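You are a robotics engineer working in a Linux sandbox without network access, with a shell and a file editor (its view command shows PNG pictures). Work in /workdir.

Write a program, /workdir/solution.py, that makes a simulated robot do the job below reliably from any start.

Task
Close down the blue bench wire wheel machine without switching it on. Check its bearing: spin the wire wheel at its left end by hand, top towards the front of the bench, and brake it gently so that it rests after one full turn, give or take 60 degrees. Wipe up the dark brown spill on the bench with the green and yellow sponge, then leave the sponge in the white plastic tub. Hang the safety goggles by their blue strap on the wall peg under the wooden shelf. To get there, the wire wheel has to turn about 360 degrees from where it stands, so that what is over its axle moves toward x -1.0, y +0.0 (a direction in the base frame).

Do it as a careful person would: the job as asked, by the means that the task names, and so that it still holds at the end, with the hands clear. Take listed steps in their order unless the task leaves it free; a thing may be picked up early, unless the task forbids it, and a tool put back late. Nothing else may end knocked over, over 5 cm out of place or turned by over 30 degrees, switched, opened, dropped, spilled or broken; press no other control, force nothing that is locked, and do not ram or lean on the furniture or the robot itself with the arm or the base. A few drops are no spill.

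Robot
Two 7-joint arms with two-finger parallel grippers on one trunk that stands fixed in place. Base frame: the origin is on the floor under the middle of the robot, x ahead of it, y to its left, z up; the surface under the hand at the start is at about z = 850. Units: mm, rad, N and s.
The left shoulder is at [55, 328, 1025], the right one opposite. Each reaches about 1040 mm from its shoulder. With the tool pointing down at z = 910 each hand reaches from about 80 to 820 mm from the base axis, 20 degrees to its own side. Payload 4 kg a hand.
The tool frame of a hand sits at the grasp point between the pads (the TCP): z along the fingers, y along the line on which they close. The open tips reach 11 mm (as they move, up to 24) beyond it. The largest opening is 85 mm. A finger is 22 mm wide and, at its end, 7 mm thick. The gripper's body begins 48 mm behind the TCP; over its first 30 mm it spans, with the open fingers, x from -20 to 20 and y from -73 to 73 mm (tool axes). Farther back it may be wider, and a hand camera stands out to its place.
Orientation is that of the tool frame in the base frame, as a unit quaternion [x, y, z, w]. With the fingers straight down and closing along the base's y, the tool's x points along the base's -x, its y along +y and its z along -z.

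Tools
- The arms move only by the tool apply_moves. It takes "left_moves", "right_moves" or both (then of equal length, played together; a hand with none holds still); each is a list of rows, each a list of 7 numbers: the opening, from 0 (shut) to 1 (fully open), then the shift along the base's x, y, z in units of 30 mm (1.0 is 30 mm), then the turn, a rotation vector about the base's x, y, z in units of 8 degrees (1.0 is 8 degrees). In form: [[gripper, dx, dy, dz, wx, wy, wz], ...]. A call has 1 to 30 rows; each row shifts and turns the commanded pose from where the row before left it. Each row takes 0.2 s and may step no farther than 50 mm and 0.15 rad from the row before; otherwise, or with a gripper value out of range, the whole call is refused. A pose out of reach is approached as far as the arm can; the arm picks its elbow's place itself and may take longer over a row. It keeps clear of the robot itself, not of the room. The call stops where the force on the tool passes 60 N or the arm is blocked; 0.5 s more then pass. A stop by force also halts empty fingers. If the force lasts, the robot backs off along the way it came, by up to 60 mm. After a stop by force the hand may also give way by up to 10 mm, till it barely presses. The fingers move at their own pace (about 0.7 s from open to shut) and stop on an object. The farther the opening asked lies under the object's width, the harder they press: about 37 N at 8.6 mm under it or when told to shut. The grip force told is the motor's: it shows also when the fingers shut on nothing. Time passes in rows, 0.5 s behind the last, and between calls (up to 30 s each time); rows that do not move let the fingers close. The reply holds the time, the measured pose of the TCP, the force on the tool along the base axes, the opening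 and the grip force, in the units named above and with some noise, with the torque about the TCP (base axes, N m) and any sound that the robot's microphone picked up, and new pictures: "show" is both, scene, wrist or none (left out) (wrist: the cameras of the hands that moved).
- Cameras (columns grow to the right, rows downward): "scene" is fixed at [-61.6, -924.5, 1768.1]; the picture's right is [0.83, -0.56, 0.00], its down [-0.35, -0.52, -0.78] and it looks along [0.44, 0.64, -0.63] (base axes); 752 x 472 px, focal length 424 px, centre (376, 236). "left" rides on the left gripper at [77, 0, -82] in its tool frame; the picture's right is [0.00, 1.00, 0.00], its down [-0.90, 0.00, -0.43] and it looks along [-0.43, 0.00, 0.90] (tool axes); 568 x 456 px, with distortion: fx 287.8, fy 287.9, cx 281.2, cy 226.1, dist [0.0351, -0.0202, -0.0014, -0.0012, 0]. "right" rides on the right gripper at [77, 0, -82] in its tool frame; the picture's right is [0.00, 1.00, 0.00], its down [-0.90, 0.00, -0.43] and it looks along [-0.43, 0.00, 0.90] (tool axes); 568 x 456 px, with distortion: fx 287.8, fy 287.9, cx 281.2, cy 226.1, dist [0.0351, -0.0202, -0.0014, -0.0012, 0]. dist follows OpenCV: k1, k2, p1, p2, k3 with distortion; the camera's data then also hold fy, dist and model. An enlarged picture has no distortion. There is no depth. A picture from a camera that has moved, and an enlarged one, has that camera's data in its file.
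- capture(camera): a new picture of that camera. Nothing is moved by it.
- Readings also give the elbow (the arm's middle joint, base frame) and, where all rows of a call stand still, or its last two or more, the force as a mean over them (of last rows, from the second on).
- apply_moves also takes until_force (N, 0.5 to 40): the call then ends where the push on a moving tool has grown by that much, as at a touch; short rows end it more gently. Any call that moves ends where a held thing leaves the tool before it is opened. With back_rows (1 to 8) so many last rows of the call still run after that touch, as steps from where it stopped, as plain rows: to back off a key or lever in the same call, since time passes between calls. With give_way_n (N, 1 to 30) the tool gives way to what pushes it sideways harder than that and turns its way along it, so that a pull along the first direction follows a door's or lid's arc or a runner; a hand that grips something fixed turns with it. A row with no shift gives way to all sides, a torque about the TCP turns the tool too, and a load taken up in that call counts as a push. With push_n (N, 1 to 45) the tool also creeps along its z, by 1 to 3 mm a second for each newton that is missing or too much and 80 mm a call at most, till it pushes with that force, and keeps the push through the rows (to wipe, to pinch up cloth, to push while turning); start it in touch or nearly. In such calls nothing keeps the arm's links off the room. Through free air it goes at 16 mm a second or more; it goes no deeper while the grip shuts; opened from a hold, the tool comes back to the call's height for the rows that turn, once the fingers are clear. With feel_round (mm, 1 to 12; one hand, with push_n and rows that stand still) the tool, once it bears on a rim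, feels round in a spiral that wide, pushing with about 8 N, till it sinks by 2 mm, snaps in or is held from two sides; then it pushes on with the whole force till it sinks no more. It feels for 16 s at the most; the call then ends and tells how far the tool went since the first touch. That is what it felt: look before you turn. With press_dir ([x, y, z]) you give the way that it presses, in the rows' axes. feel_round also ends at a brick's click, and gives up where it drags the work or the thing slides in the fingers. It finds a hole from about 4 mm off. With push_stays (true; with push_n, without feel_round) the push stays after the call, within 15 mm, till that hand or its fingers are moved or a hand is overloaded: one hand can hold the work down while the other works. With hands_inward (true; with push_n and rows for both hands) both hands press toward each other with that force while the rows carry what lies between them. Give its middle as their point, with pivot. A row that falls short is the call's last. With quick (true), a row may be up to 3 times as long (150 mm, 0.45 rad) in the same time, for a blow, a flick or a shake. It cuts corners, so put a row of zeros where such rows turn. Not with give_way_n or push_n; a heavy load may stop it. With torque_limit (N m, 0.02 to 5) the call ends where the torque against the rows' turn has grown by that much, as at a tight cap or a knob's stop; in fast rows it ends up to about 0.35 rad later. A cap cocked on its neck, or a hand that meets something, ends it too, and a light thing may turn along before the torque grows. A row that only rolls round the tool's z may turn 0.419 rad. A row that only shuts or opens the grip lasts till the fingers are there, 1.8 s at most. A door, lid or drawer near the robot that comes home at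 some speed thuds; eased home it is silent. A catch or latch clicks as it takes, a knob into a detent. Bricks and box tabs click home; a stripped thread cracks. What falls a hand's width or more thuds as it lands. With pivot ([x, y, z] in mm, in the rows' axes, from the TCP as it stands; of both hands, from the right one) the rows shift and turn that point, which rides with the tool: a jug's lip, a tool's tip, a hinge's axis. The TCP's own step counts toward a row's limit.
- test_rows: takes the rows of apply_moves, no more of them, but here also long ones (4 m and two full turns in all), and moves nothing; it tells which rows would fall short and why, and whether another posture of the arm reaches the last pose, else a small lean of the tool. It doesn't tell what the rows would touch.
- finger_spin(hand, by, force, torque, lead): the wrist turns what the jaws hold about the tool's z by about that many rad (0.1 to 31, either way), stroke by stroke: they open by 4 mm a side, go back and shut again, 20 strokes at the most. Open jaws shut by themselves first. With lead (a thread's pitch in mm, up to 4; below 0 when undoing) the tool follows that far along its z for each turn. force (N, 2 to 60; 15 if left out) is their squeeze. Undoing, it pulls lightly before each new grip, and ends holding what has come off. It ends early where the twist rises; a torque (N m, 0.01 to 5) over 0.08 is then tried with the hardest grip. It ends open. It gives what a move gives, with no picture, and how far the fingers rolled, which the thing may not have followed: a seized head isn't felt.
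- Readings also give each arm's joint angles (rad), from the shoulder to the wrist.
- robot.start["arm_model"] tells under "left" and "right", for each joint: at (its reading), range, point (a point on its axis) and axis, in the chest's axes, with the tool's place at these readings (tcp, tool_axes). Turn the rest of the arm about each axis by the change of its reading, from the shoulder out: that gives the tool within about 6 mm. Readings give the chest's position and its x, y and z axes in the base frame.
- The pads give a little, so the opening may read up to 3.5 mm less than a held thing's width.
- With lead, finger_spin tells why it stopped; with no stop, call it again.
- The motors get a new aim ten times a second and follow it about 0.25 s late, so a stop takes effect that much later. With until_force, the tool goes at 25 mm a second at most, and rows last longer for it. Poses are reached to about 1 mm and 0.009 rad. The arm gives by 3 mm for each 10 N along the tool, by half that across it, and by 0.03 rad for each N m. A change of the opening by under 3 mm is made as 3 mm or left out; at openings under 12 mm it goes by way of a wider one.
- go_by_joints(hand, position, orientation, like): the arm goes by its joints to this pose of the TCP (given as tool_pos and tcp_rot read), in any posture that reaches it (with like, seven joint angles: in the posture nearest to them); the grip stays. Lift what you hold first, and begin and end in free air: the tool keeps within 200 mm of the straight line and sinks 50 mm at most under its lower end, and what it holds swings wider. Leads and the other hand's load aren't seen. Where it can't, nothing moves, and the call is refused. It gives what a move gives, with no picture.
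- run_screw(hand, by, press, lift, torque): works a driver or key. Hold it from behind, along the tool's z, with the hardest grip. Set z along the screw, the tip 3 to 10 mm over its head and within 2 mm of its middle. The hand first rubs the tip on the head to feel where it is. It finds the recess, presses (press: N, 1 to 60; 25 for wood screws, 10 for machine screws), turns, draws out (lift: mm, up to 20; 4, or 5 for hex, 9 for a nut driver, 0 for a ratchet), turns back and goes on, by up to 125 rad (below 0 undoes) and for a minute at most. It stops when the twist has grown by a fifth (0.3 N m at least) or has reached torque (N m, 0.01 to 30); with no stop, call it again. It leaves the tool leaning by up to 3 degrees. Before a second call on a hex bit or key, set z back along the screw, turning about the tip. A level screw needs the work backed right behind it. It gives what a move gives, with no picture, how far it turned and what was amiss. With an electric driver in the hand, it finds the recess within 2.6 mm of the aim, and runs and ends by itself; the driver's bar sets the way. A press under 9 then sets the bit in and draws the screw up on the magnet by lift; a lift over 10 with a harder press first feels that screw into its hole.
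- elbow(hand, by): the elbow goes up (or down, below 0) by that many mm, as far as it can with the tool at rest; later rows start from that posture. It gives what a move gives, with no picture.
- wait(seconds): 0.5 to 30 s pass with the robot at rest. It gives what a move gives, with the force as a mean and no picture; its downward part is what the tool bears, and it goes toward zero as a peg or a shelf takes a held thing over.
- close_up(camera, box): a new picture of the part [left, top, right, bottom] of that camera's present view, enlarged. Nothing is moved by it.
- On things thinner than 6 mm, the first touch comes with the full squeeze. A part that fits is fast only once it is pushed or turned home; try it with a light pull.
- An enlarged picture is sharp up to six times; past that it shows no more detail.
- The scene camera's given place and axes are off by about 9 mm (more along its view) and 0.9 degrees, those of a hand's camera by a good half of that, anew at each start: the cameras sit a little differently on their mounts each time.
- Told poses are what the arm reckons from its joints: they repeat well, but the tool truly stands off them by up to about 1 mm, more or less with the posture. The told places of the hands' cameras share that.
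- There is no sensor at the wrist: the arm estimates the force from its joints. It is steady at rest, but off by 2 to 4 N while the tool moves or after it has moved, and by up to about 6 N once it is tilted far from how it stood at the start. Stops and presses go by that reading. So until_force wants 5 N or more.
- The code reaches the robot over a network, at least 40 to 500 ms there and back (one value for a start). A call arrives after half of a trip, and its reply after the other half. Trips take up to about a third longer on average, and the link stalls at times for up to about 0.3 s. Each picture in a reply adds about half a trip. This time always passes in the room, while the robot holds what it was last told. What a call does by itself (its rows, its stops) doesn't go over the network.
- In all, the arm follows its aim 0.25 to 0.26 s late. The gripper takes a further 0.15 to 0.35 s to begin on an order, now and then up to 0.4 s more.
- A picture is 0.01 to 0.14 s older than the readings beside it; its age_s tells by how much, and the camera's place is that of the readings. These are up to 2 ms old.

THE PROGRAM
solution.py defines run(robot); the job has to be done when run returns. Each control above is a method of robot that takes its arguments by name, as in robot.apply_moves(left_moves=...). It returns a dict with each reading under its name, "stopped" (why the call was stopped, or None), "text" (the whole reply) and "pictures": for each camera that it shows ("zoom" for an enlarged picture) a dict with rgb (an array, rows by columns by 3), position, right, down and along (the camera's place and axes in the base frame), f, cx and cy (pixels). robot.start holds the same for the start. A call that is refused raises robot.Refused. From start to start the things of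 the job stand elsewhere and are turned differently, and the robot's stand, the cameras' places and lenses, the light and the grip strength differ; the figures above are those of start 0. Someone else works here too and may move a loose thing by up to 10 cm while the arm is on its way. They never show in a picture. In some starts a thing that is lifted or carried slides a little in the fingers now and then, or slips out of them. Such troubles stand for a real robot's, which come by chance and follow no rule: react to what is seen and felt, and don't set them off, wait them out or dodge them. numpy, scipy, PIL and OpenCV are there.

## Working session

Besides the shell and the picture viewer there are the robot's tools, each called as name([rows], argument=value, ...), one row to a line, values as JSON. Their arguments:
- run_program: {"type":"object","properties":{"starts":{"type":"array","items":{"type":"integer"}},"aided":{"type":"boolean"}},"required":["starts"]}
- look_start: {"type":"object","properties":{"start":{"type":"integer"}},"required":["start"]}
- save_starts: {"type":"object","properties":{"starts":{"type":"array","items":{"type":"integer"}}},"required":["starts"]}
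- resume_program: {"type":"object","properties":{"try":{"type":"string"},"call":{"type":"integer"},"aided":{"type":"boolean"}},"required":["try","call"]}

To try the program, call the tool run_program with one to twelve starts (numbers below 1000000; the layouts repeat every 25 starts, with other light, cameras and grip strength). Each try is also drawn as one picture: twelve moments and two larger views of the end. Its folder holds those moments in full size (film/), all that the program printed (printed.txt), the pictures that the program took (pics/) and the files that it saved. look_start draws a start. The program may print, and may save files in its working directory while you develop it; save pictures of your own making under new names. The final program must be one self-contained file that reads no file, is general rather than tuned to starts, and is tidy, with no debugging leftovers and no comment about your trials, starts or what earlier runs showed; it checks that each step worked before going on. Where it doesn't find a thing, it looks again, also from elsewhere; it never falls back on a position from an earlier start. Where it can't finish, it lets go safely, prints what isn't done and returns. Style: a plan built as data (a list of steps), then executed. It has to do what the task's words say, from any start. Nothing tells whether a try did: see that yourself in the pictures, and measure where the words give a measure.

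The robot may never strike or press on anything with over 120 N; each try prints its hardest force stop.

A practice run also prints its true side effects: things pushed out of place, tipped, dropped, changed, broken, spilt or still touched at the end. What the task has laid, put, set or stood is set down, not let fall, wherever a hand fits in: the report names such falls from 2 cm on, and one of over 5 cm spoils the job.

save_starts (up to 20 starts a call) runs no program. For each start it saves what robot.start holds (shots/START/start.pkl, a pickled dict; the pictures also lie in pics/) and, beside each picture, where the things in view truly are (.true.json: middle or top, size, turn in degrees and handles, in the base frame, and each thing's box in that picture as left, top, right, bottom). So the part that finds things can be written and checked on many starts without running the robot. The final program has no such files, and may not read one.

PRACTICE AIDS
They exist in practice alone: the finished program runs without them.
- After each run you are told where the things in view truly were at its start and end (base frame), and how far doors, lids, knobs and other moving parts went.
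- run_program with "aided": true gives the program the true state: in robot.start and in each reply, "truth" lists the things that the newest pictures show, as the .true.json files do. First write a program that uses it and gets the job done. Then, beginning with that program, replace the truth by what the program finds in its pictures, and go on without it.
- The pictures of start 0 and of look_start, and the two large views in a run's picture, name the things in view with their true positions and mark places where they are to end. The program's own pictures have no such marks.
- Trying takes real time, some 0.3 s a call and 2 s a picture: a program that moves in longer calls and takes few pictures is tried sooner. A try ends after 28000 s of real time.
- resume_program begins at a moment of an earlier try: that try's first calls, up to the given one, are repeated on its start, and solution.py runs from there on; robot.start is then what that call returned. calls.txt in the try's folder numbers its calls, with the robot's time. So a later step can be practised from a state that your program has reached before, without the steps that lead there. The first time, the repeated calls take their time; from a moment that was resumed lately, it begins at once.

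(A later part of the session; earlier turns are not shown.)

View /workdir/runs/034_start1002/film.png

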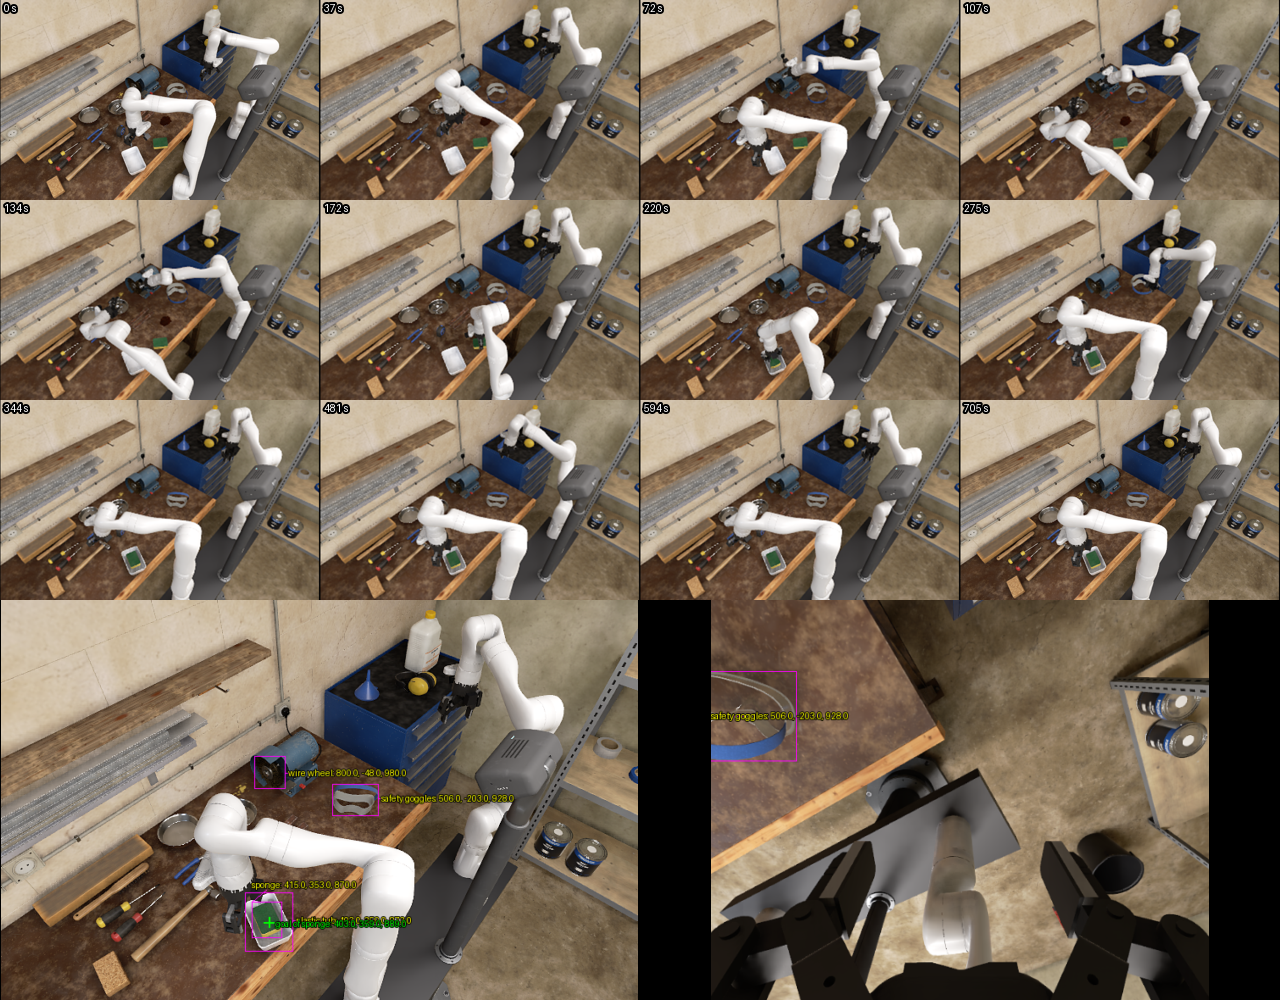

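View /workdir/runs/034_start1012/film.png

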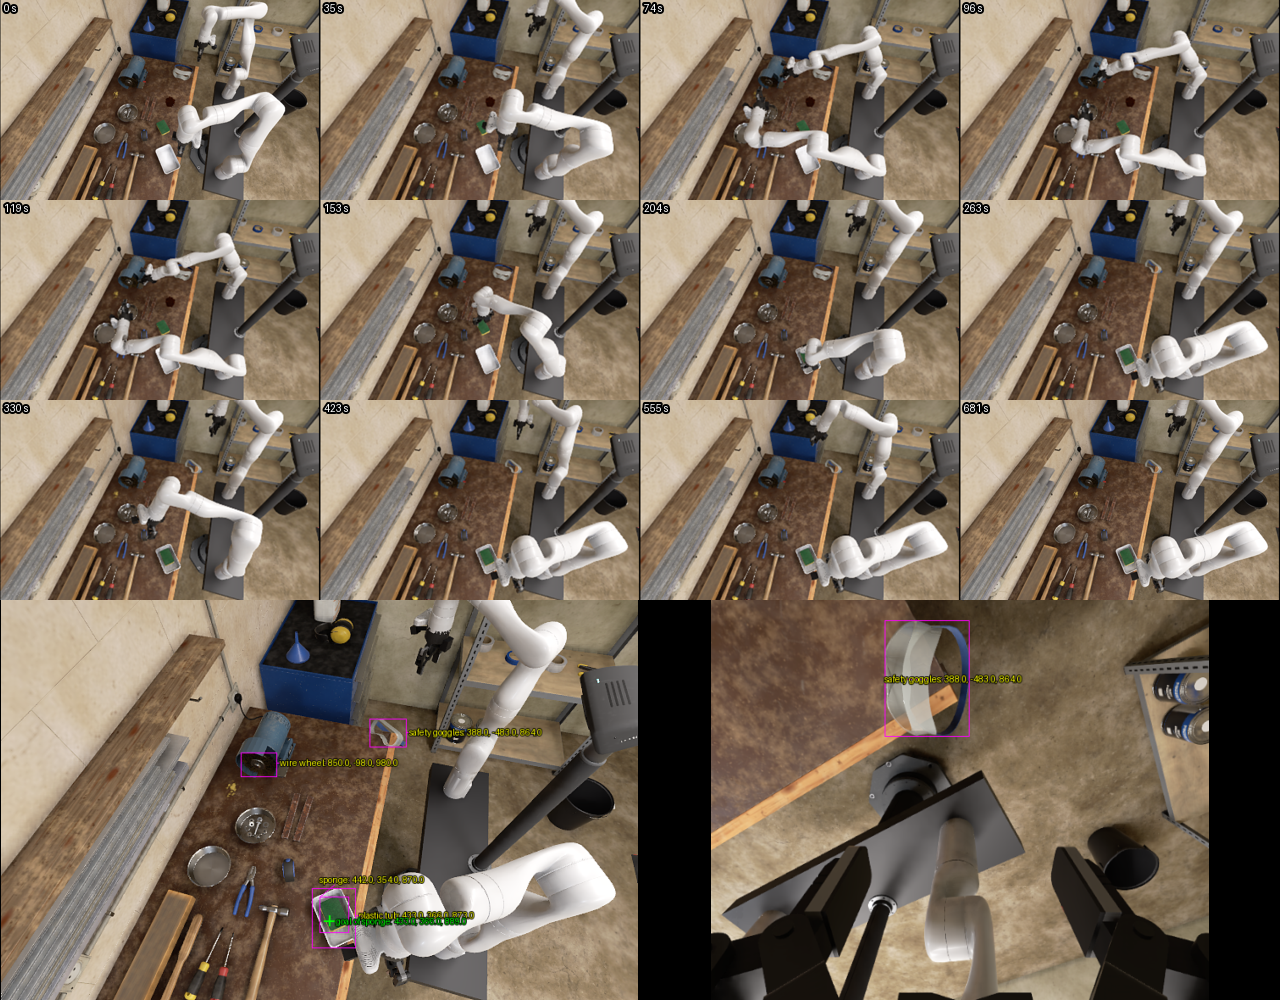

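```bash
cd /workdir && wc -l src/*.py && cat src/a_base.py src/b_hand.py
```

```text
  293 src/a_base.py
  231 src/b_hand.py
  349 src/c_find.py
  578 src/d_steps.py
 1451 total
"""Close down the bench wire wheel machine.

The robot spins the wire wheel through one turn and brakes it, wipes up the
spill, leaves the sponge in the tub and hangs the goggles on the wall peg.
All places come from the hand cameras and from touch.  Units are mm, rad, N
and s, in the base frame, unless a name or a comment says otherwise.
"""
from collections import namedtuple
from functools import cached_property

import cv2
import numpy as np
from scipy.ndimage import gaussian_filter, maximum_filter1d
from scipy.optimize import least_squares
from scipy.spatial import cKDTree
from scipy.spatial.transform import Rotation

X, Y, Z = np.eye(3)
BENCH = 850.0               # height of the bench top
BENCH_COLOUR = np.array([1.33, 1.0, 0.76])     # its red and blue, to its green
CLEAR = 1230.0              # the hands travel at this height, above all on the bench
FULL_OPENING = 85.0
TIP_REACH = 24.0            # shut finger tips, beyond the TCP
TIP_HALF_WIDTH = 11.0
CAMERA_PLACE = np.array([77.0, 0.0, -82.0])


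class Trouble(Exception):
    """A step did not work out; it may be tried again."""


class Refusal(Trouble):
    """The robot refused a call, and nothing moved."""


# ---------------------------------------------------------------- geometry

class Pose(namedtuple("Pose", "p R")):
    """A place and a rotation matrix."""

    def apply(self, points):
        return np.asarray(points, float) @ self.R.T + self.p

    def times(self, other):
        return Pose(self.apply(other.p), self.R @ other.R)

    def inverse(self):
        return Pose(-self.R.T @ self.p, self.R.T)

    def shifted(self, by):
        return Pose(self.p + by, self.R)

    def at_height(self, z):
        return Pose(np.array([self.p[0], self.p[1], z]), self.R)

    def near(self, other, distance, angle):
        return norm(self.p - other.p) < distance and norm(turn_between(self.R, other.R)) < angle


def norm(vector):
    return float(np.linalg.norm(vector))


def unit(vector):
    return np.asarray(vector, float) / norm(vector)


def turn(vector):
    return Rotation.from_rotvec(vector).as_matrix()


def turn_between(start, end):
    return Rotation.from_matrix(end @ start.T).as_rotvec()


def axes(z, x):
    """The rotation with this z axis whose x axis lies nearest to x."""
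    z = unit(z)
    x = unit(x - z * (x @ z))
    return np.column_stack([x, np.cross(z, x), z])


def pointing(place, yaw=0.0, pitch=0.0):
    """A tool pose: fingers down, camera toward yaw, then raised toward it by pitch (degrees)."""
    rotation = turn(Z * np.radians(yaw)) @ turn(-Y * np.radians(pitch)) @ axes(-Z, X)
    return Pose(np.array(place, float), rotation)


def with_camera_at(eye, yaw, pitch, roll=0.0):
    rotation = pointing(eye, yaw, pitch).R @ turn(Z * np.radians(roll))
    return Pose(eye - rotation @ CAMERA_PLACE, rotation)


def lying(x, y, yaw):
    """The pose of a thing that stands on the bench."""
    return Pose(np.array([x, y, BENCH]), turn(Z * yaw))


def heading(vector):
    return float(np.arctan2(vector[1], vector[0]))


def box(xs, ys, zs):
    return np.array([[x, y, z] for x in xs for y in ys for z in zs], float)


def clearance(points, blocks):
    """The least distance from the points to the blocks, each given by its x, y and z ranges."""
    low, high = np.moveaxis(np.asarray(blocks, float), 2, 0)
    outside = np.maximum(low - points[:, None], points[:, None] - high)
    return float((np.linalg.norm(np.maximum(outside, 0), axis=2) + np.minimum(outside.max(2), 0)).min())


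# ---------------------------------------------------------------- pictures

def disc(size):
    size = int(size) | 1
    return cv2.getStructuringElement(cv2.MORPH_ELLIPSE, (size, size))


def grown(mask, size):
    return cv2.dilate(mask.astype(np.uint8), disc(size)) > 0


def opened(mask, size):
    return cv2.morphologyEx(mask.astype(np.uint8), cv2.MORPH_OPEN, disc(size)) > 0


def closed(mask, size):
    return cv2.morphologyEx(mask.astype(np.uint8), cv2.MORPH_CLOSE, disc(size)) > 0


def blobs(mask, least):
    """The pixels (column, row) of each patch of at least so many pixels, largest first."""
    _, labels, stats, _ = cv2.connectedComponentsWithStats(mask.astype(np.uint8))
    areas = stats[1:, cv2.CC_STAT_AREA]
    return [np.argwhere(labels == i + 1)[:, ::-1].astype(float)
            for i in np.argsort(-areas) if areas[i] >= least]


class View:
    """A hand camera's picture; mount corrects its told place and axes, and gains its colour cast."""

    def __init__(self, picture, tool, opening, mount, gains=1.0):
        self.picture, self.tool, self.opening, self.gains = picture, tool, opening, gains
        told = np.column_stack([picture["right"], picture["down"], picture["along"]])
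        self.eye = np.asarray(picture["position"]) + told @ mount[:3]
        self.axes = told @ turn(mount[3:])
        self.focal = np.array([picture["f"], picture.get("fy", picture["f"])], float)
        self.centre = np.array([picture["cx"], picture["cy"]], float)
        self.lens = np.zeros(5) if picture.get("dist") is None else np.asarray(picture["dist"], float)

    def corrected(self, mount, gains=1.0):
        return View(self.picture, self.tool, self.opening, mount, gains)

    @cached_property
    def rgb(self):
        return np.clip(np.asarray(self.picture["rgb"]) * self.gains + 0.5, 0, 255).astype(np.uint8)

    def project(self, points):
        """Pixels of the points; those far out of view land far outside the picture."""
        local = (np.asarray(points, float) - self.eye) @ self.axes
        depth = np.maximum(local[..., 2], 5.0)
        x, y = local[..., 0] / depth, local[..., 1] / depth
        k1, k2, p1, p2, k3 = self.lens
        r2 = np.minimum(x * x + y * y, 2.0)
        gain = 1 + r2 * (k1 + r2 * (k2 + r2 * k3))
        bent = np.stack([x * gain + 2 * p1 * x * y + p2 * (r2 + 2 * x * x),
                         y * gain + 2 * p2 * x * y + p1 * (r2 + 2 * y * y)], -1)
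        return bent * self.focal + self.centre

    def rays(self, pixels):
        flat = (np.asarray(pixels, float).reshape(-1, 1, 2) - self.centre) / self.focal
        flat = cv2.undistortPoints(flat, np.eye(3), self.lens).reshape(-1, 2)
        return np.column_stack([flat, np.ones(len(flat))]) @ self.axes.T

    def on_plane(self, pixels, level, axis=2):
        rays = self.rays(pixels)
        return self.eye + rays * ((level - self.eye[axis]) / rays[:, axis])[:, None]

    def sample(self, image, points, outside=0):
        """The image's values at a two-dimensional grid of points."""
        at = self.project(points).astype(np.float32)
        return cv2.remap(np.asarray(image, np.float32), at[..., 0], at[..., 1], cv2.INTER_LINEAR,
                         borderValue=(outside,) * 3)

    def shows(self, points):
        """Which points of a two-dimensional grid lie in the picture, and not behind the fingers."""
        return self.sample(self.hidden, points, outside=1) == 0

    def scale(self, point):
        """Millimetres to a pixel at this point."""
        return max((np.asarray(point) - self.eye) @ self.axes[:, 2], 20.0) / self.focal[0]

    @cached_property
    def _hsv(self):
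        smooth = cv2.GaussianBlur(self.rgb.astype(np.float32) / 255, (0, 0), 0.7)
        return cv2.split(cv2.cvtColor(smooth, cv2.COLOR_RGB2HSV))

    def colour(self, hue=(0, 360), saturation=(0, 1), value=(0, 1)):
        """Mask of the pixels in these ranges; the hue is in degrees and may start below 0."""
        h, s, v = self._hsv
        return (((h - hue[0]) % 360 <= hue[1] - hue[0]) & (s >= saturation[0])
                & (s <= saturation[1] + 1e-3) & (v >= value[0]) & (v <= value[1] + 1e-3))

    def outline(self, points):
        """Mask of the convex body round the points."""
        mask = np.zeros(self.rgb.shape[:2], np.uint8)
        hull = cv2.convexHull(np.clip(self.project(points), -5000, 5000).astype(np.int32))
        return cv2.fillConvexPoly(mask, hull, 1) > 0

    @cached_property
    def hidden(self):
        """Mask of the picture's rim and of what the hand's own fingers hide."""
        half = self.opening / 2
        tip = TIP_REACH + 1 - 13 * (self.opening / FULL_OPENING) ** 2
        parts = [box((-22, 22), (-45, 45), (-70, -52))]
        for side in (-1, 1):
            parts.append(np.vstack([box((-13, 13), side * (half + np.array([-1, 9])), (tip - 40, tip)),
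                                    box((-13, 13), [side * (half + 18)], [tip - 40])]))
            parts.append(np.vstack([box((-17, 17), side * (half + np.array([0, 18])), [tip - 42]),
                                    box((-19, 19), (side * 8, side * (half + 30)), [-62])]))
        mask = np.any([self.outline(self.tool.apply(part)) for part in parts], 0)
        mask[[0, -1]] = mask[:, [0, -1]] = True
        return grown(mask, 5)


def bench_grid(low, high, pitch, height=BENCH):
    xs, ys = np.meshgrid(np.arange(low[0], high[0], pitch), np.arange(low[1], high[1], pitch),
                         indexing="ij")
    return np.dstack([xs, ys, np.full(xs.shape, height)])


def bench_matches(first, second, reach):
    """Pixels at which two views show the same bits of the bench's grain."""
    pitch, half = 1.5, 16
    grid = bench_grid((150, -800), (850, 800), pitch)
    grain, seen = [], []
    for view in (first, second):
        light = np.log(view.sample(view.rgb.sum(2), grid) + 30)
        grain.append(cv2.GaussianBlur(light, (0, 0), 1) - cv2.GaussianBlur(light, (0, 0), 6))
        seen.append(cv2.erode(view.shows(grid).astype(np.uint8), np.ones((2 * half + 9,) * 2)) > 0)
    rim = half + reach
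    pairs = []
    for i in range(rim, grid.shape[0] - rim, half):
        for j in range(rim, grid.shape[1] - rim, half):
            if not (seen[0][i, j] and seen[1][i, j]):
                continue
            score = cv2.matchTemplate(grain[1][i - rim:i + rim + 1, j - rim:j + rim + 1],
                                      grain[0][i - half:i + half + 1, j - half:j + half + 1],
                                      cv2.TM_CCOEFF_NORMED)
            u, v = np.unravel_index(score.argmax(), score.shape)
            if score[u, v] < 0.7 or min(u, v) < 1 or max(u, v) >= 2 * reach:
                continue
            before = np.array([score[u - 1, v], score[u, v - 1]])
            after = np.array([score[u + 1, v], score[u, v + 1]])
            bend = 2 * score[u, v] - before - after
            if bend.min() > 0.02:
                shift = (np.array([u, v]) - reach + (after - before) / (2 * bend)) * pitch
                pairs.append((grid[i, j], grid[i, j] + [*shift, 0]))
    pairs = np.reshape(pairs, (-1, 2, 3))
    return first.project(pairs[:, 0]), second.project(pairs[:, 1])


def find_mount(views):
    """The correction to a camera's mount that makes its views of the bench agree."""
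    spread = np.array([4, 4, 4, 0.007, 0.007, 0.007])
    guess = np.zeros(6)
    for reach in (18, 5):
        views = [view.corrected(guess * spread) for view in views]
        matches = [(i, j, *bench_matches(views[i], views[j], reach))
                   for i in range(len(views)) for j in range(i)]
        matches = [match for match in matches if len(match[2]) >= 5]

        def gaps(trial):
            seen = [view.corrected(trial * spread) for view in views]
            return np.concatenate([0.5 * trial] + [
                (seen[i].on_plane(a, BENCH) - seen[j].on_plane(b, BENCH))[:, :2].ravel()
                for i, j, a, b in matches])

        for softness in (3.0, 0.7):
            guess = least_squares(gaps, guess, loss="cauchy", f_scale=softness).x
    return guess * spread


def find_gains(views):
    """The gains for red, green and blue that give the bench top its own colour in a camera's views."""
    grid = bench_grid((420, -450), (800, 550), 4.0)
    colours = np.vstack([view.sample(view.picture["rgb"], grid)[view.shows(grid)] for view in views])
    brown = np.median(colours[np.all(np.diff(colours) < 0, axis=1)], axis=0)
    return np.clip(BENCH_COLOUR * brown[1] / brown, 0.75, 1.35)


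# ---------------------------------------------------------------- arms

EASY_REACH = 680.0          # from the shoulder to the wrist
# How far each joint keeps from the low and the high end of its range.
JOINT_MARGINS = np.array([[0.15, 0.15, 0.15, 0.25, 0.15, 0.15, 0.15],
                          [-0.15, -0.15, -0.15, -0.04, -0.15, -0.15, -0.15]])


class Arm:
    """The kinematics of one arm, from the robot's own model of it."""

    def __init__(self, start, name):
        model = start["arm_model"][name]
        chest = Pose(np.array(start["chest position"], float), np.array(start["chest axes"], float).T)
        self.rest = np.array(model["at"])
        self.low, self.high = np.array(model["range"]).T + JOINT_MARGINS
        self.points = chest.apply(model["point"])
        self.axes = np.array([unit(chest.R @ axis) for axis in model["axis"]])
        tool_axes = Rotation.from_matrix(chest.R @ np.array(model["tool_axes"]).T).as_matrix()
        self.tool = Pose(chest.apply(model["tcp"]), tool_axes)
        self.hand_length = norm(self.tool.p - self.points[5])

    def forward(self, joints):
        """The tool's pose, and each joint's point and axis."""
        link = Pose(np.zeros(3), np.eye(3))
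        points, directions = [], []
        for rotation, point, axis in zip(turn(self.axes * (joints - self.rest)[:, None]),
                                         self.points, self.axes):
            points.append(link.apply(point))
            directions.append(link.R @ axis)
            link = link.times(Pose(point - rotation @ point, rotation))
        return link.times(self.tool), np.array(points), np.array(directions)

    def solve(self, pose, seed):
        """Joint angles near the seed for this pose, clear of their limits, or None."""
        joints = np.array(seed, float)
        for count in range(45):
            tool, points, directions = self.forward(joints)
            miss = np.concatenate([(pose.p - tool.p) / 300, turn_between(tool.R, pose.R)])
            if count > 25 and norm(miss) < 0.004:
                return joints
            jacobian = np.vstack([np.cross(directions, tool.p - points).T / 300, directions.T])
            inverse = jacobian.T @ np.linalg.inv(jacobian @ jacobian.T + 1e-3 * np.eye(6))
            step = inverse @ miss
            if count < 20:
                step += (np.eye(7) - inverse @ jacobian)[:, 2] * (seed[2] - joints[2]) * 0.8
            step /= max(1.0, np.abs(step).max() / 0.4)
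            joints = np.clip(joints + step, self.low, self.high)
        return None

    def carried_to(self, place, joints):
        """The joint angles, changed at shoulder and elbow alone so that the TCP nears the place."""
        joints, used = np.array(joints, float), [0, 1, 3]
        for _ in range(8):
            tool, points, directions = self.forward(joints)
            jacobian = np.cross(directions, tool.p - points)[used] / 300
            joints[used] += np.linalg.solve(jacobian @ jacobian.T + 0.3 * np.eye(3),
                                            jacobian @ (place - tool.p) / 300)
            joints = np.clip(joints, self.low, self.high)
        return joints

    def posture(self, pose, like):
        """Joint angles for this pose with the elbow up, or None.

        Of the wrist's two ways, the one is taken that is less twisted and nearer to like.
        """
        wrist = pose.p - pose.R[:, 2] * self.hand_length
        swivel = heading(wrist - self.points[0]) * self.axes[0][2]
        for bend in (1.0, -1.0):
            seed = np.array([swivel, 0.5, 0.0, 1.5, 0.0, bend, 0.0])
            tool, _, directions = self.forward(seed)
            seed[6] = turn_between(tool.R, pose.R) @ directions[6]
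            joints = self.solve(pose, seed)
            if joints is None or abs(joints[2]) > 0.6:
                continue
            flipped = joints * [1, 1, 0, 1, 1, -1, 1] - np.pi * np.sign(joints + 1e-9) * [0, 0, 0, 0, 1, 0, 1]
            ways = [way for way in (joints, self.solve(pose, flipped)) if way is not None]
            return min(ways, key=lambda way: twist(way) + 0.3 * norm((way - like)[4:]) ** 2)
        return None


def twist(joints):
    return 2 * joints[2] ** 2 + joints[4] ** 2 + 0.3 * joints[6] ** 2


class Hand:
    """One arm with its gripper and its camera."""

    def __init__(self, robot, name, readings):
        self.robot, self.name, self.readings = robot, name, readings
        self.side = 1 if name == "left" else -1
        self.arm = Arm(robot.start, name)
        self.mount, self.gains = np.zeros(6), 1.0
        self.asked = FULL_OPENING
        self.load = None
        self.way_back = []

    def reading(self, what):
        return self.readings[f"{self.name}_{what}"]

    @property
    def pose(self):
        return Pose(np.array(self.reading("tool_pos"), float),
                    Rotation.from_quat(self.reading("tcp_rot")).as_matrix())

    @property
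    def joints(self):
        return np.array(self.reading("joint angles"), float)

    def grips(self):
        return self.reading("grip_force") > 2.5 and self.reading("gripper_width") > 1.5

    def reaches(self, *poses):
        return all(self.arm.posture(pose, self.joints) is not None for pose in poses)

    def posture(self, pose, like=None):
        joints = self.arm.posture(pose, self.joints if like is None else like)
        if joints is None:
            raise Trouble(f"the {self.name} hand cannot reach {np.round(pose.p)}")
        return joints

    def _call(self, tool, may_stop=False, **arguments):
        try:
            reply = getattr(self.robot, tool)(**arguments)
        except self.robot.Refused as refusal:
            raise Refusal(f"{tool} was refused: {refusal}") from None
        self.readings.update(reply)
        if self.load and not self.grips():
            lost, self.load = self.load, None
            raise Trouble(f"the {lost.name} left the {self.name} hand")
        if reply["stopped"] and not may_stop:
            raise Trouble(f"the {self.name} hand was stopped: {reply['stopped']}")
        return reply

    def _view(self, picture):
        return View(picture, self.pose, self.reading("gripper_width"), self.mount, self.gains)

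    def look(self):
        return self._view(self.robot.capture(camera=self.name)["pictures"][self.name])

    def look_closer(self, frame):
        return self._view(self.robot.close_up(camera=self.name, box=frame)["pictures"]["zoom"])

    def play(self, shifts, turns=None, **options):
        """Run one row for each shift (and turn).  Tells whether a touch ended the rows."""
        turns = np.zeros((len(shifts), 3)) if turns is None else turns
        rows = [[self.asked / FULL_OPENING, *map(float, np.asarray(shift) / 30),
                 *map(float, np.degrees(rotation) / 8)] for shift, rotation in zip(shifts, turns)]
        for first in range(0, len(rows), 30):
            reply = self._call("apply_moves", may_stop="until_force" in options, **options,
                               **{f"{self.name}_moves": rows[first:first + 30]})
            if reply["stopped"]:
                return True
        return False

    def line(self, pose, step=40.0, **options):
        here = self.pose
        shift, rotation = pose.p - here.p, turn_between(here.R, pose.R)
        count = int(np.ceil(max(norm(shift) / step, norm(rotation) / 0.12, 1)))
        return self.play([shift / count] * count, [rotation / count] * count, **options)

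    def feel(self, pose, force=8.0, step=5.0):
        """Creep toward the pose and keep the way back.  Tells whether the hand met something."""
        self.way_back.append(self.pose)
        return self.line(pose, step, until_force=force)

    def withdraw(self):
        while self.way_back:
            self.line(self.way_back.pop())

    def go(self, pose, like=None):
        """Take the TCP straight to the pose, into the arm's best posture there."""
        goal = self.posture(pose, like)
        start, here = self.joints, self.pose
        change = np.abs(goal - start)
        if change[4:].max() < 0.6 and change.max() < 1.0:
            self.line(pose)
        else:
            legs = int(np.ceil(max(change[[1, 3, 5]].max() / 0.8, change[4] / 1.2,
                                   norm(pose.p - here.p) / 350, 1)))
            for part in np.arange(1, legs) / legs:
                joints = self.arm.carried_to(here.p + part * (pose.p - here.p), start + part * (goal - start))
                self._go_by_joints(self.arm.forward(joints)[0], joints)
            self._go_by_joints(pose, goal)
        if not self.pose.near(pose, 6.0, 0.06):
            raise Trouble(f"the {self.name} hand fell short of {np.round(pose.p)}")

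    def _go_by_joints(self, pose, joints):
        try:
            self._call("go_by_joints", hand=self.name, position=pose.p.tolist(), like=joints.tolist(),
                       orientation=Rotation.from_matrix(pose.R).as_quat().tolist())
        except Refusal:
            self.line(pose)

    def set_opening(self, opening):
        if opening != self.asked:
            self.asked = opening
            self.play([np.zeros(3)])

    def drawn_in(self, pose):
        """The pose, brought level toward the shoulder until the arm reaches it with ease."""
        span = pose.p - pose.R[:, 2] * self.arm.hand_length - self.arm.points[1]
        easy = np.sqrt(max(EASY_REACH ** 2 - span[2] ** 2, 200.0 ** 2))
        return pose.shifted(span * [1, 1, 0] * min(easy / norm(span[:2]) - 1, 0))

    def leaning(self, pose, degrees):
        """The pose, with the wrist tipped toward the shoulder."""
        inward = unit((self.arm.points[1] - pose.p) * [1, 1, 0])
        return Pose(pose.p, turn(np.cross(Z, inward) * np.radians(degrees)) @ pose.R)

    def rise(self, height):
        """Go up, if the hand is lower."""
        if self.pose.p[2] < height - 5:
            self.line(self.drawn_in(self.pose.at_height(height)))

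    def travel(self, pose, height=CLEAR):
        """Go up to the height, across, and down to the pose."""
        goal = self.posture(pose)
        if not self.pose.near(pose, 30.0, 0.5):
            self.rise(height)
            if pose.p[2] < height:
                self.go(self.drawn_in(pose.at_height(height)), like=goal)
        self.go(pose, like=goal)

    def park(self):
        self.withdraw()
        home = pointing([310, 480 * self.side, CLEAR], yaw=30 * self.side)
        if not self.pose.near(home, 10.0, 0.1):
            self.travel(home)
```

```bash
cd /workdir && cat src/c_find.py
```

```text
# ---------------------------------------------------------------- finding things

# What a finder reports: a pose, how far it can be trusted (0 to 1), and a size if that varies.
Sighting = namedtuple("Sighting", "pose trust size", defaults=[None])

GREEN = dict(hue=(85, 175), saturation=(0.22, 1), value=(0.07, 1))
SHADED_YELLOW = dict(hue=(39, 70), saturation=(0.55, 1), value=(0.15, 1))
LIT_YELLOW = dict(hue=(45, 85), saturation=(0.38, 1), value=(0.15, 1))
RED = dict(hue=(-16, 11), saturation=(0.58, 1), value=(0.28, 1))
PALE = dict(saturation=(0, 0.3), value=(0.25, 1))
DARK_BROWN = dict(hue=(-8, 26), saturation=(0.72, 1), value=(0.05, 0.45))

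COMPASS = np.array([[np.cos(a), np.sin(a)] for a in np.radians(np.arange(0, 360, 15))])


def slab(length, width, radius, heights):
    """Points round a rectangle with rounded corners, at each of the heights."""
    ring = np.sign(COMPASS + 1e-6) * (np.array([length, width]) / 2 - radius) + radius * COMPASS
    return np.array([[*point, z] for z in heights for point in ring])


class Patch:
    """A patch of colour in a view, to be compared with the outline of a convex body."""

    def __init__(self, view, pixels, hidden):
        self.view, self.pixels, self.hidden = view, pixels, hidden
        reach = pixels @ COMPASS.T
        self.extent = reach.max(0) + 0.5
        column, row = pixels[reach.argmax(0)].astype(int).T
        self.cut = grown(hidden, 7)[row, column]

    def misses(self, corners, cut=None):
        """How far the patch sticks out of the body's outline or falls short of it, all round."""
        cut = self.cut if cut is None else cut
        gap = self.extent - (self.view.project(corners) @ COMPASS.T).max(0)
        gap *= self.view.scale(corners.mean(0))
        gap -= np.clip(0.7 * gap @ ~cut / max(np.count_nonzero(~cut), 1), -2.5, 2.5)
        return np.where(cut, np.maximum(gap, 0), gap)

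    def trust(self, corners, tolerance):
        outermost = corners[(self.view.project(corners) @ COMPASS.T).argmax(0)]
        cut = self.cut | (self.view.sample(self.hidden, outermost[None], outside=1)[0] > 0.5)
        in_sight = np.count_nonzero(self.view.outline(corners) & ~self.hidden)
        misfit = norm(self.misses(corners, cut)) / np.sqrt(max(np.count_nonzero(~cut), 1))
        misfit /= tolerance + self.view.scale(corners.mean(0))
        if misfit > 1 or len(self.pixels) < 0.7 * in_sight:
            return 0.0
        return float(np.mean(~cut) * (1 - 0.5 * misfit))


def patches(view, mask, hidden, least=120):
    return [Patch(view, pixels, hidden) for pixels in blobs(mask & ~hidden, least)[:8]]


def over_bench(points):
    x, y = np.asarray(points)[..., 0], np.asarray(points)[..., 1]
    return (x > 100) & (x < 1100) & (np.abs(y) < 950)


def fit_lying(patch, corners, tolerance):
    """The pose on the bench in which a box-like body fills the patch, its x along its length."""
    spots = patch.view.on_plane(patch.pixels[::3], BENCH + corners[:, 2].max())
    middle, size, angle = cv2.minAreaRect(spots[:, :2].astype(np.float32))
    length = np.ptp(corners[:, 0])
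    if not (over_bench(middle) and 0.5 * length < max(size) < 1.6 * length):
        return None
    fits = [least_squares(lambda at: patch.misses(lying(*at).apply(corners)),
                          [*middle, np.radians(angle + quarter)], x_scale=[1, 1, 0.02],
                          loss="soft_l1", max_nfev=25) for quarter in (0, 90)]
    pose = lying(*min(fits, key=lambda fit: fit.cost).x)
    return Sighting(pose, patch.trust(pose.apply(corners), tolerance))


def sponge_mask(view):
    return closed(view.colour(**GREEN) | view.colour(**SHADED_YELLOW) | view.colour(**LIT_YELLOW), 5)


def find_sponge(view):
    """The sponge with its green layer up, or else upside down, on a side or on end."""
    for patch in patches(view, closed(view.colour(**GREEN), 5), view.hidden):
        found = fit_lying(patch, slab(91, 61, 6, (27, 34)), 3.5)
        if found:
            yield found._replace(size=(90, 60, 32))
            if found.trust > 0.75:
                return
    for patch in patches(view, opened(sponge_mask(view), 5), view.hidden):
        for length, width, height in ((90, 60, 32), (90, 32, 60), (60, 32, 90)):
            found = patch.cut.mean() < 0.25 and fit_lying(patch, slab(length, width, 6, (4, height)), 2.5)
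            if found:
                yield Sighting(found.pose, 0.8 * found.trust, (length, width, height))


TUB_BODY = np.vstack([slab(165, 108, 14, (43, 46)), slab(140, 84, 14, (0,))])


def find_tub(view):
    hidden = view.hidden | grown(opened(sponge_mask(view), 7), 5)
    for brightness in (0.3, 0.5, 0.7):
        white = opened(view.colour(saturation=(0, 0.22), value=(brightness, 1)), 3)
        for patch in patches(view, white, hidden, least=600):
            whole = view.outline(view.on_plane(patch.pixels[::5], BENCH)) & ~hidden
            if whole.any() and view.colour(saturation=(0, 0.25))[whole].mean() > 0.85 and (
                    np.percentile(view.rgb[whole], 85) > 125):
                yield fit_lying(Patch(view, np.argwhere(whole)[:, ::-1].astype(float), hidden),
                                TUB_BODY, 3.0)


def find_spill(view):
    """A compact, dark brown patch on the bench; its size is along the base's x and y."""
    hidden = view.hidden | grown(opened(sponge_mask(view), 7), 5)
    for patch in patches(view, opened(closed(view.colour(**DARK_BROWN), 7), 5), hidden):
        spots = view.on_plane(patch.pixels, BENCH)[:, :2]
        low, high = spots.min(0), spots.max(0)
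        area = cv2.contourArea(cv2.convexHull(spots.astype(np.float32)))
        rim = cv2.contourArea(cv2.convexHull(patch.pixels.astype(np.float32)))
        solid = min(len(spots) / max(rim, 1), 1)
        narrow, wide = sorted(cv2.minAreaRect(spots.astype(np.float32))[1])
        if over_bench(low) and 2500 < area < 16000 and narrow > 0.55 * wide and solid > 0.75:
            yield Sighting(lying(*(low + high) / 2, 0), solid * np.mean(~patch.cut) ** 3, high - low)


# The machine, from the hub of its wheel.
HUB_HEIGHT = BENCH + 130
SWITCH = np.array([-83.0, -88.0, -95.0])
MOTOR = box((-40, 40), (-200, -60), (-35, 40))


def find_machine(view):
    """The hub of the wheel, from the red switch under the blue motor."""
    blue = view.rgb[..., 2] > 0.92 * view.rgb[..., 0]
    for patch in patches(view, view.colour(**RED), view.hidden, least=25):
        switch = view.on_plane(patch.pixels.mean(0), HUB_HEIGHT + SWITCH[2])[0]
        area = len(patch.pixels) * view.scale(switch) ** 2
        motor = view.outline(switch - SWITCH + MOTOR) & ~view.hidden
        if over_bench(switch) and 120 < area < 1400 and motor.sum() > 300 and not patch.cut.any():
            if blue[motor].mean() > 0.5:
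                yield Sighting(Pose(switch - SWITCH, np.eye(3)), min(area / 350, 1) * blue[motor].mean())


def strap_points(angles, offsets):
    """Points of the strap of goggles that lie on the bench; the angle is 0 at the strap's back."""
    sine, cosine = (np.sign(w) * np.abs(w) ** 0.88 for w in (np.sin(angles), np.cos(angles)))
    middle = np.column_stack([79.7 * sine, 17.5 + 59.4 * cosine, 9.8 + 22.9 * (1 - cosine) ** 0.87])
    return np.vstack([middle + Z * offset for offset in offsets])


STRAP_BAND = strap_points(np.linspace(-1.95, 1.95, 160), np.linspace(-9, 9, 10))
STRAP_LINE = strap_points(np.linspace(-1.7, 1.7, 50), (-6, 6))
STRAP_BACK = strap_points(np.zeros(1), (0,))[0]
VISOR = np.array([[u, -62 + 34 * (u / 80) ** 2 + v, z]
                  for u in range(-72, 73, 12) for v, z in ((0, 70), (4, 40))])
INSIDE_STRAP = box(range(-45, 46, 15), (5, 20, 35, 50), (0,))


class Strap:
    """The blue pixels of a view that lie within reach of the strap of goggles at the given pose."""

    def __init__(self, view, pose, reach):
        self.view, self.scale = view, view.scale(pose.apply(STRAP_BACK))
        blue, wide = strap_mask(view, self.scale)
        pixels = np.argwhere(blue)[:, ::-1].astype(float)
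        pixels = pixels[self._stray(pixels, pose) < reach]
        self.pixels = pixels[::max(len(pixels) // 150, 1)]
        self.gap = cv2.distanceTransform((~blue).astype(np.uint8), cv2.DIST_L2, 5)
        self.clear = ~(view.hidden | wide)
        self.behind_visor = grown(opened(view.colour(**PALE), 5), 5)

    def _stray(self, pixels, pose):
        return cKDTree(self.view.project(pose.apply(STRAP_BAND))).query(pixels)[0] * self.scale

    def misses(self, pose):
        """From each blue pixel to the band, from the band to blue, and what of it is in sight."""
        line = pose.apply(STRAP_LINE)[None]
        return (self._stray(self.pixels, pose), self.view.sample(self.gap, line)[0] * self.scale,
                self.view.sample(self.clear, line)[0])

    def fit(self, pose_of, count, softness, stiffness=1.0):
        """Fit a pose given by so many numbers, each of which is about 0, give or take 1."""
        def residuals(numbers):
            stray, bare, in_sight = self.misses(pose_of(numbers))
            misses = np.concatenate([stray, bare * in_sight])
            return np.concatenate([scale * np.sqrt(np.log1p((misses / scale) ** 2)), stiffness * numbers])

        def slopes(numbers):
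            return np.column_stack([(residuals(numbers + step) - residuals(numbers - step)) / 0.06
                                    for step in 0.03 * np.eye(count)])

        numbers = np.zeros(count)
        for scale in softness:
            numbers = least_squares(residuals, numbers, slopes, max_nfev=14).x
        return pose_of(numbers)

    def trust(self, pose):
        stray, bare, in_sight = self.misses(pose)
        near = 1.5 + 1.5 * self.scale
        behind_visor = self.view.sample(self.behind_visor, pose.apply(STRAP_LINE)[None])[0] > 0.5
        in_sight *= (bare < near) | ~behind_visor
        covered = (bare < near) @ in_sight / max(in_sight.sum(), 1)
        explained = np.count_nonzero(stray < near) / max(len(stray), 1)
        return float(covered ** 2 * np.sqrt(explained * in_sight.mean()))


def strap_mask(view, scale):
    """Masks of narrow blue things, and of those that are too wide for the strap."""
    _, green, blue = cv2.split(cv2.GaussianBlur(view.rgb.astype(np.float32), (0, 0), 0.7))
    blueness = (blue - green) / (blue + green + 30)
    ground = cv2.morphologyEx(blueness, cv2.MORPH_OPEN, np.ones((int(32 / scale) | 1,) * 2))
    wide = grown(ground > 0.03, 9)
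    return (blueness > 0.03) & (blueness > ground + 0.08) & ~wide & ~view.hidden, wide


def likeness(view, pose):
    """How well the view shows the bench inside the strap, and a paler visor, at this pose."""
    smooth = cv2.GaussianBlur(view.rgb, (0, 0), 1)
    inside, visor = (view.sample(smooth, spots)[view.shows(spots)]
                     for spots in (pose.apply(INSIDE_STRAP)[None], pose.apply(VISOR)[None]))
    bench = np.median(inside[:, 2]) if len(inside) else 60.0
    is_bench = inside[:, 0] > inside[:, 2]
    is_visor = (visor.min(1) > 0.62 * visor.max(1)) & (visor[:, 2] > 1.2 * bench + 5)
    return float(np.prod([min((right.sum() + 3) / (len(right) + 6) / 0.7, 1) ** 1.5
                          for right in (is_bench, is_visor)]))


def find_goggles(view):
    """Goggles that lie on the bench, with their y axis toward the back of the strap."""
    blue, _ = strap_mask(view, view.scale(view.on_plane(view.centre, BENCH + 40)[0]))
    for pixels in blobs(closed(blue, 13), 100)[:6]:
        spots = view.on_plane(pixels, BENCH + 22)[:, :2]
        middle, size, _ = cv2.minAreaRect(spots.astype(np.float32))
        if not (over_bench(middle) and 60 < max(size) < 230):
            continue
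        guesses = [lying(*(spots.mean(0) - 48 * np.array([-np.sin(yaw), np.cos(yaw)])), yaw)
                   for yaw in np.radians(np.arange(0, 360, 45))]
        found = Sighting(lying(*middle, 0), 0.0)
        for softness, reach in (((8,), 90), ((3, 1.5), 25)):
            strap = Strap(view, found.pose, reach)
            poses = [strap.fit(lambda n: Pose(guess.p + 30 * (n[0] * X + n[1] * Y),
                                              turn(Z * 0.5 * n[2]) @ guess.R), 3, softness)
                     for guess in guesses]
            found = max((Sighting(pose, strap.trust(pose) * likeness(view, pose)) for pose in poses),
                        key=lambda sighting: sighting.trust)
            guesses = [found.pose]
        yield found


def follow_goggles(view, pose, pivot, play, stiffness=1.0):
    """The pose of goggles that have moved a little from the given one.

    The play tells how far they may have slid along and turned about the pivot's axes.
    """
    def moved(numbers):
        change = Pose(numbers[:3] * play[:3], turn(numbers[3:] * play[3:]))
        return pivot.times(change).times(pivot.inverse()).times(pose)

    strap = Strap(view, pose, reach=10 + 2 * play[0])
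    if len(strap.pixels) < 30:
        return Sighting(pose, 0.0)
    found = strap.fit(moved, 6, (8, 3, 1.5), stiffness)
    return Sighting(found, strap.trust(found))


# The wooden plate that bears the peg, from the top of the peg's rod, halfway along it.
PEG_PLATE = box((49, 59), (-50, 50), (-34.5, 24.5))


def reddish_patches(view, around):
    """The patches in this part of the view that are redder than most of it."""
    red, green, _ = cv2.split(cv2.GaussianBlur(view.rgb.astype(np.float32) + 1, (0, 0), 0.8))
    redness = (red - green * np.median((red / green)[around])) * around
    masks = (redness > part * np.percentile(redness[around], 97) for part in (0.55, 0.68))
    return [patch for mask in masks
            for patch in patches(view, opened(closed(opened(mask, 3), 9), 5), view.hidden, least=600)]


def find_peg(views, near):
    """The peg's place from views of its plate, or None."""
    chosen = []
    for view in views:
        options = reddish_patches(view, view.outline(near + 3 * PEG_PLATE - [100, 0, 0]))
        fits = [(least_squares(lambda at: patch.misses(at + PEG_PLATE), near, loss="soft_l1").x, patch)
                for patch in options]
        fits = [(patch.trust(at + PEG_PLATE, 2.5), patch) for at, patch in fits if norm(at - near) < 200]
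        trust, patch = max(fits, key=lambda fit: fit[0], default=(0, None))
        if trust > 0.4:
            chosen.append(patch)
    if len(chosen) < 2:
        return None
    fit = least_squares(lambda at: np.concatenate([patch.misses(at + PEG_PLATE) for patch in chosen]),
                        near, loss="soft_l1")
    return fit.x if np.median(np.abs(fit.fun)) < 3.0 else None


def wheel_middle(view, guess):
    """The point of the wheel's left face toward which its wires run."""
    pitch = 0.4
    across, up = np.meshgrid(*[np.arange(-90, 90, pitch)] * 2)
    face = np.log(view.sample(view.rgb.sum(2), guess + np.dstack([across, 0 * up, up])) + 40)
    face = cv2.GaussianBlur(face, (0, 0), 1)
    slope = np.dstack([cv2.Sobel(face, cv2.CV_32F, 1, 0), cv2.Sobel(face, cv2.CV_32F, 0, 1)])
    xx, xy, yy = (cv2.GaussianBlur(slope[..., i] * slope[..., j], (0, 0), 7)[::4, ::4].ravel()
                  for i, j in ((0, 0), (0, 1), (1, 1)))
    angle = 0.5 * np.arctan2(2 * xy, xx - yy)
    normals = np.column_stack([np.cos(angle), np.sin(angle)])
    clarity = np.hypot(2 * xy, xx - yy) / (xx + yy + 1e-9)
    spots = np.column_stack([across[::4, ::4].ravel(), up[::4, ::4].ravel()])
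    middle = np.zeros(2)
    for softness in (20, 12, 8, 5, 4, 3):
        radius = np.linalg.norm(spots - middle, axis=1)
        miss = np.sum(normals * (spots - middle), 1)
        ring = (radius > 35) & (radius < 62)
        weighted = normals.T * ring * clarity ** 2 / (1 + (miss / softness) ** 2) ** 2
        middle = np.linalg.solve(weighted @ normals, weighted @ np.sum(normals * spots, 1))
    if norm(middle) > 22 or np.mean(np.abs(miss[ring]) < 6) < 0.4:
        raise Trouble("the wheel's wires are not to be seen")
    return guess + middle[0] * X + middle[1] * Z


def wire_pattern(view, middle):
    """The light and dark of the wires, by radius and by quarter degree in the wanted direction."""
    angle, radius = np.meshgrid(np.radians(np.arange(0, 360, 0.25)), np.arange(35.0, 63.0))
    spots = middle + np.dstack([-radius * np.sin(angle), 0 * angle, radius * np.cos(angle)])
    light = np.log(view.sample(view.rgb.sum(2), spots) + 40)
    grain = gaussian_filter(light, (2, 1), mode=("nearest", "wrap")) - gaussian_filter(
        light, (2, 12), mode=("nearest", "wrap"))
    return grain / np.sqrt(gaussian_filter(grain ** 2, (4, 40), mode=("nearest", "wrap")) + 1e-4)


def turn_of_pattern(before, after):
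    """The angle in degrees between two wire patterns, and how clearly it stands out."""
    count = before.shape[1]
    score = np.zeros(count)
    for sector in np.eye(12).repeat(count // 12, 1):
        spectrum = np.fft.rfft(after * sector) * np.conj(np.fft.rfft(before))
        score += maximum_filter1d(np.fft.irfft(spectrum.sum(0)), 5, mode="wrap")
    score -= score.mean()
    best = int(score.argmax())
    return best * 360 / count, score[best] / np.roll(score, -best)[24:-24].max()


def best_sighting(finder, views, expected=None):
    """The most trusted sighting, or None.  Less trust will do for one at the expected place."""
    def will_do(sighting):
        as_expected = expected is not None and norm(sighting.pose.p - expected.pose.p) < 12
        return sighting.trust >= (0.3 if as_expected else 0.42)

    found = [sighting for view in views for sighting in finder(view) if sighting and will_do(sighting)]
    return max(found, key=lambda sighting: sighting.trust, default=None)
```

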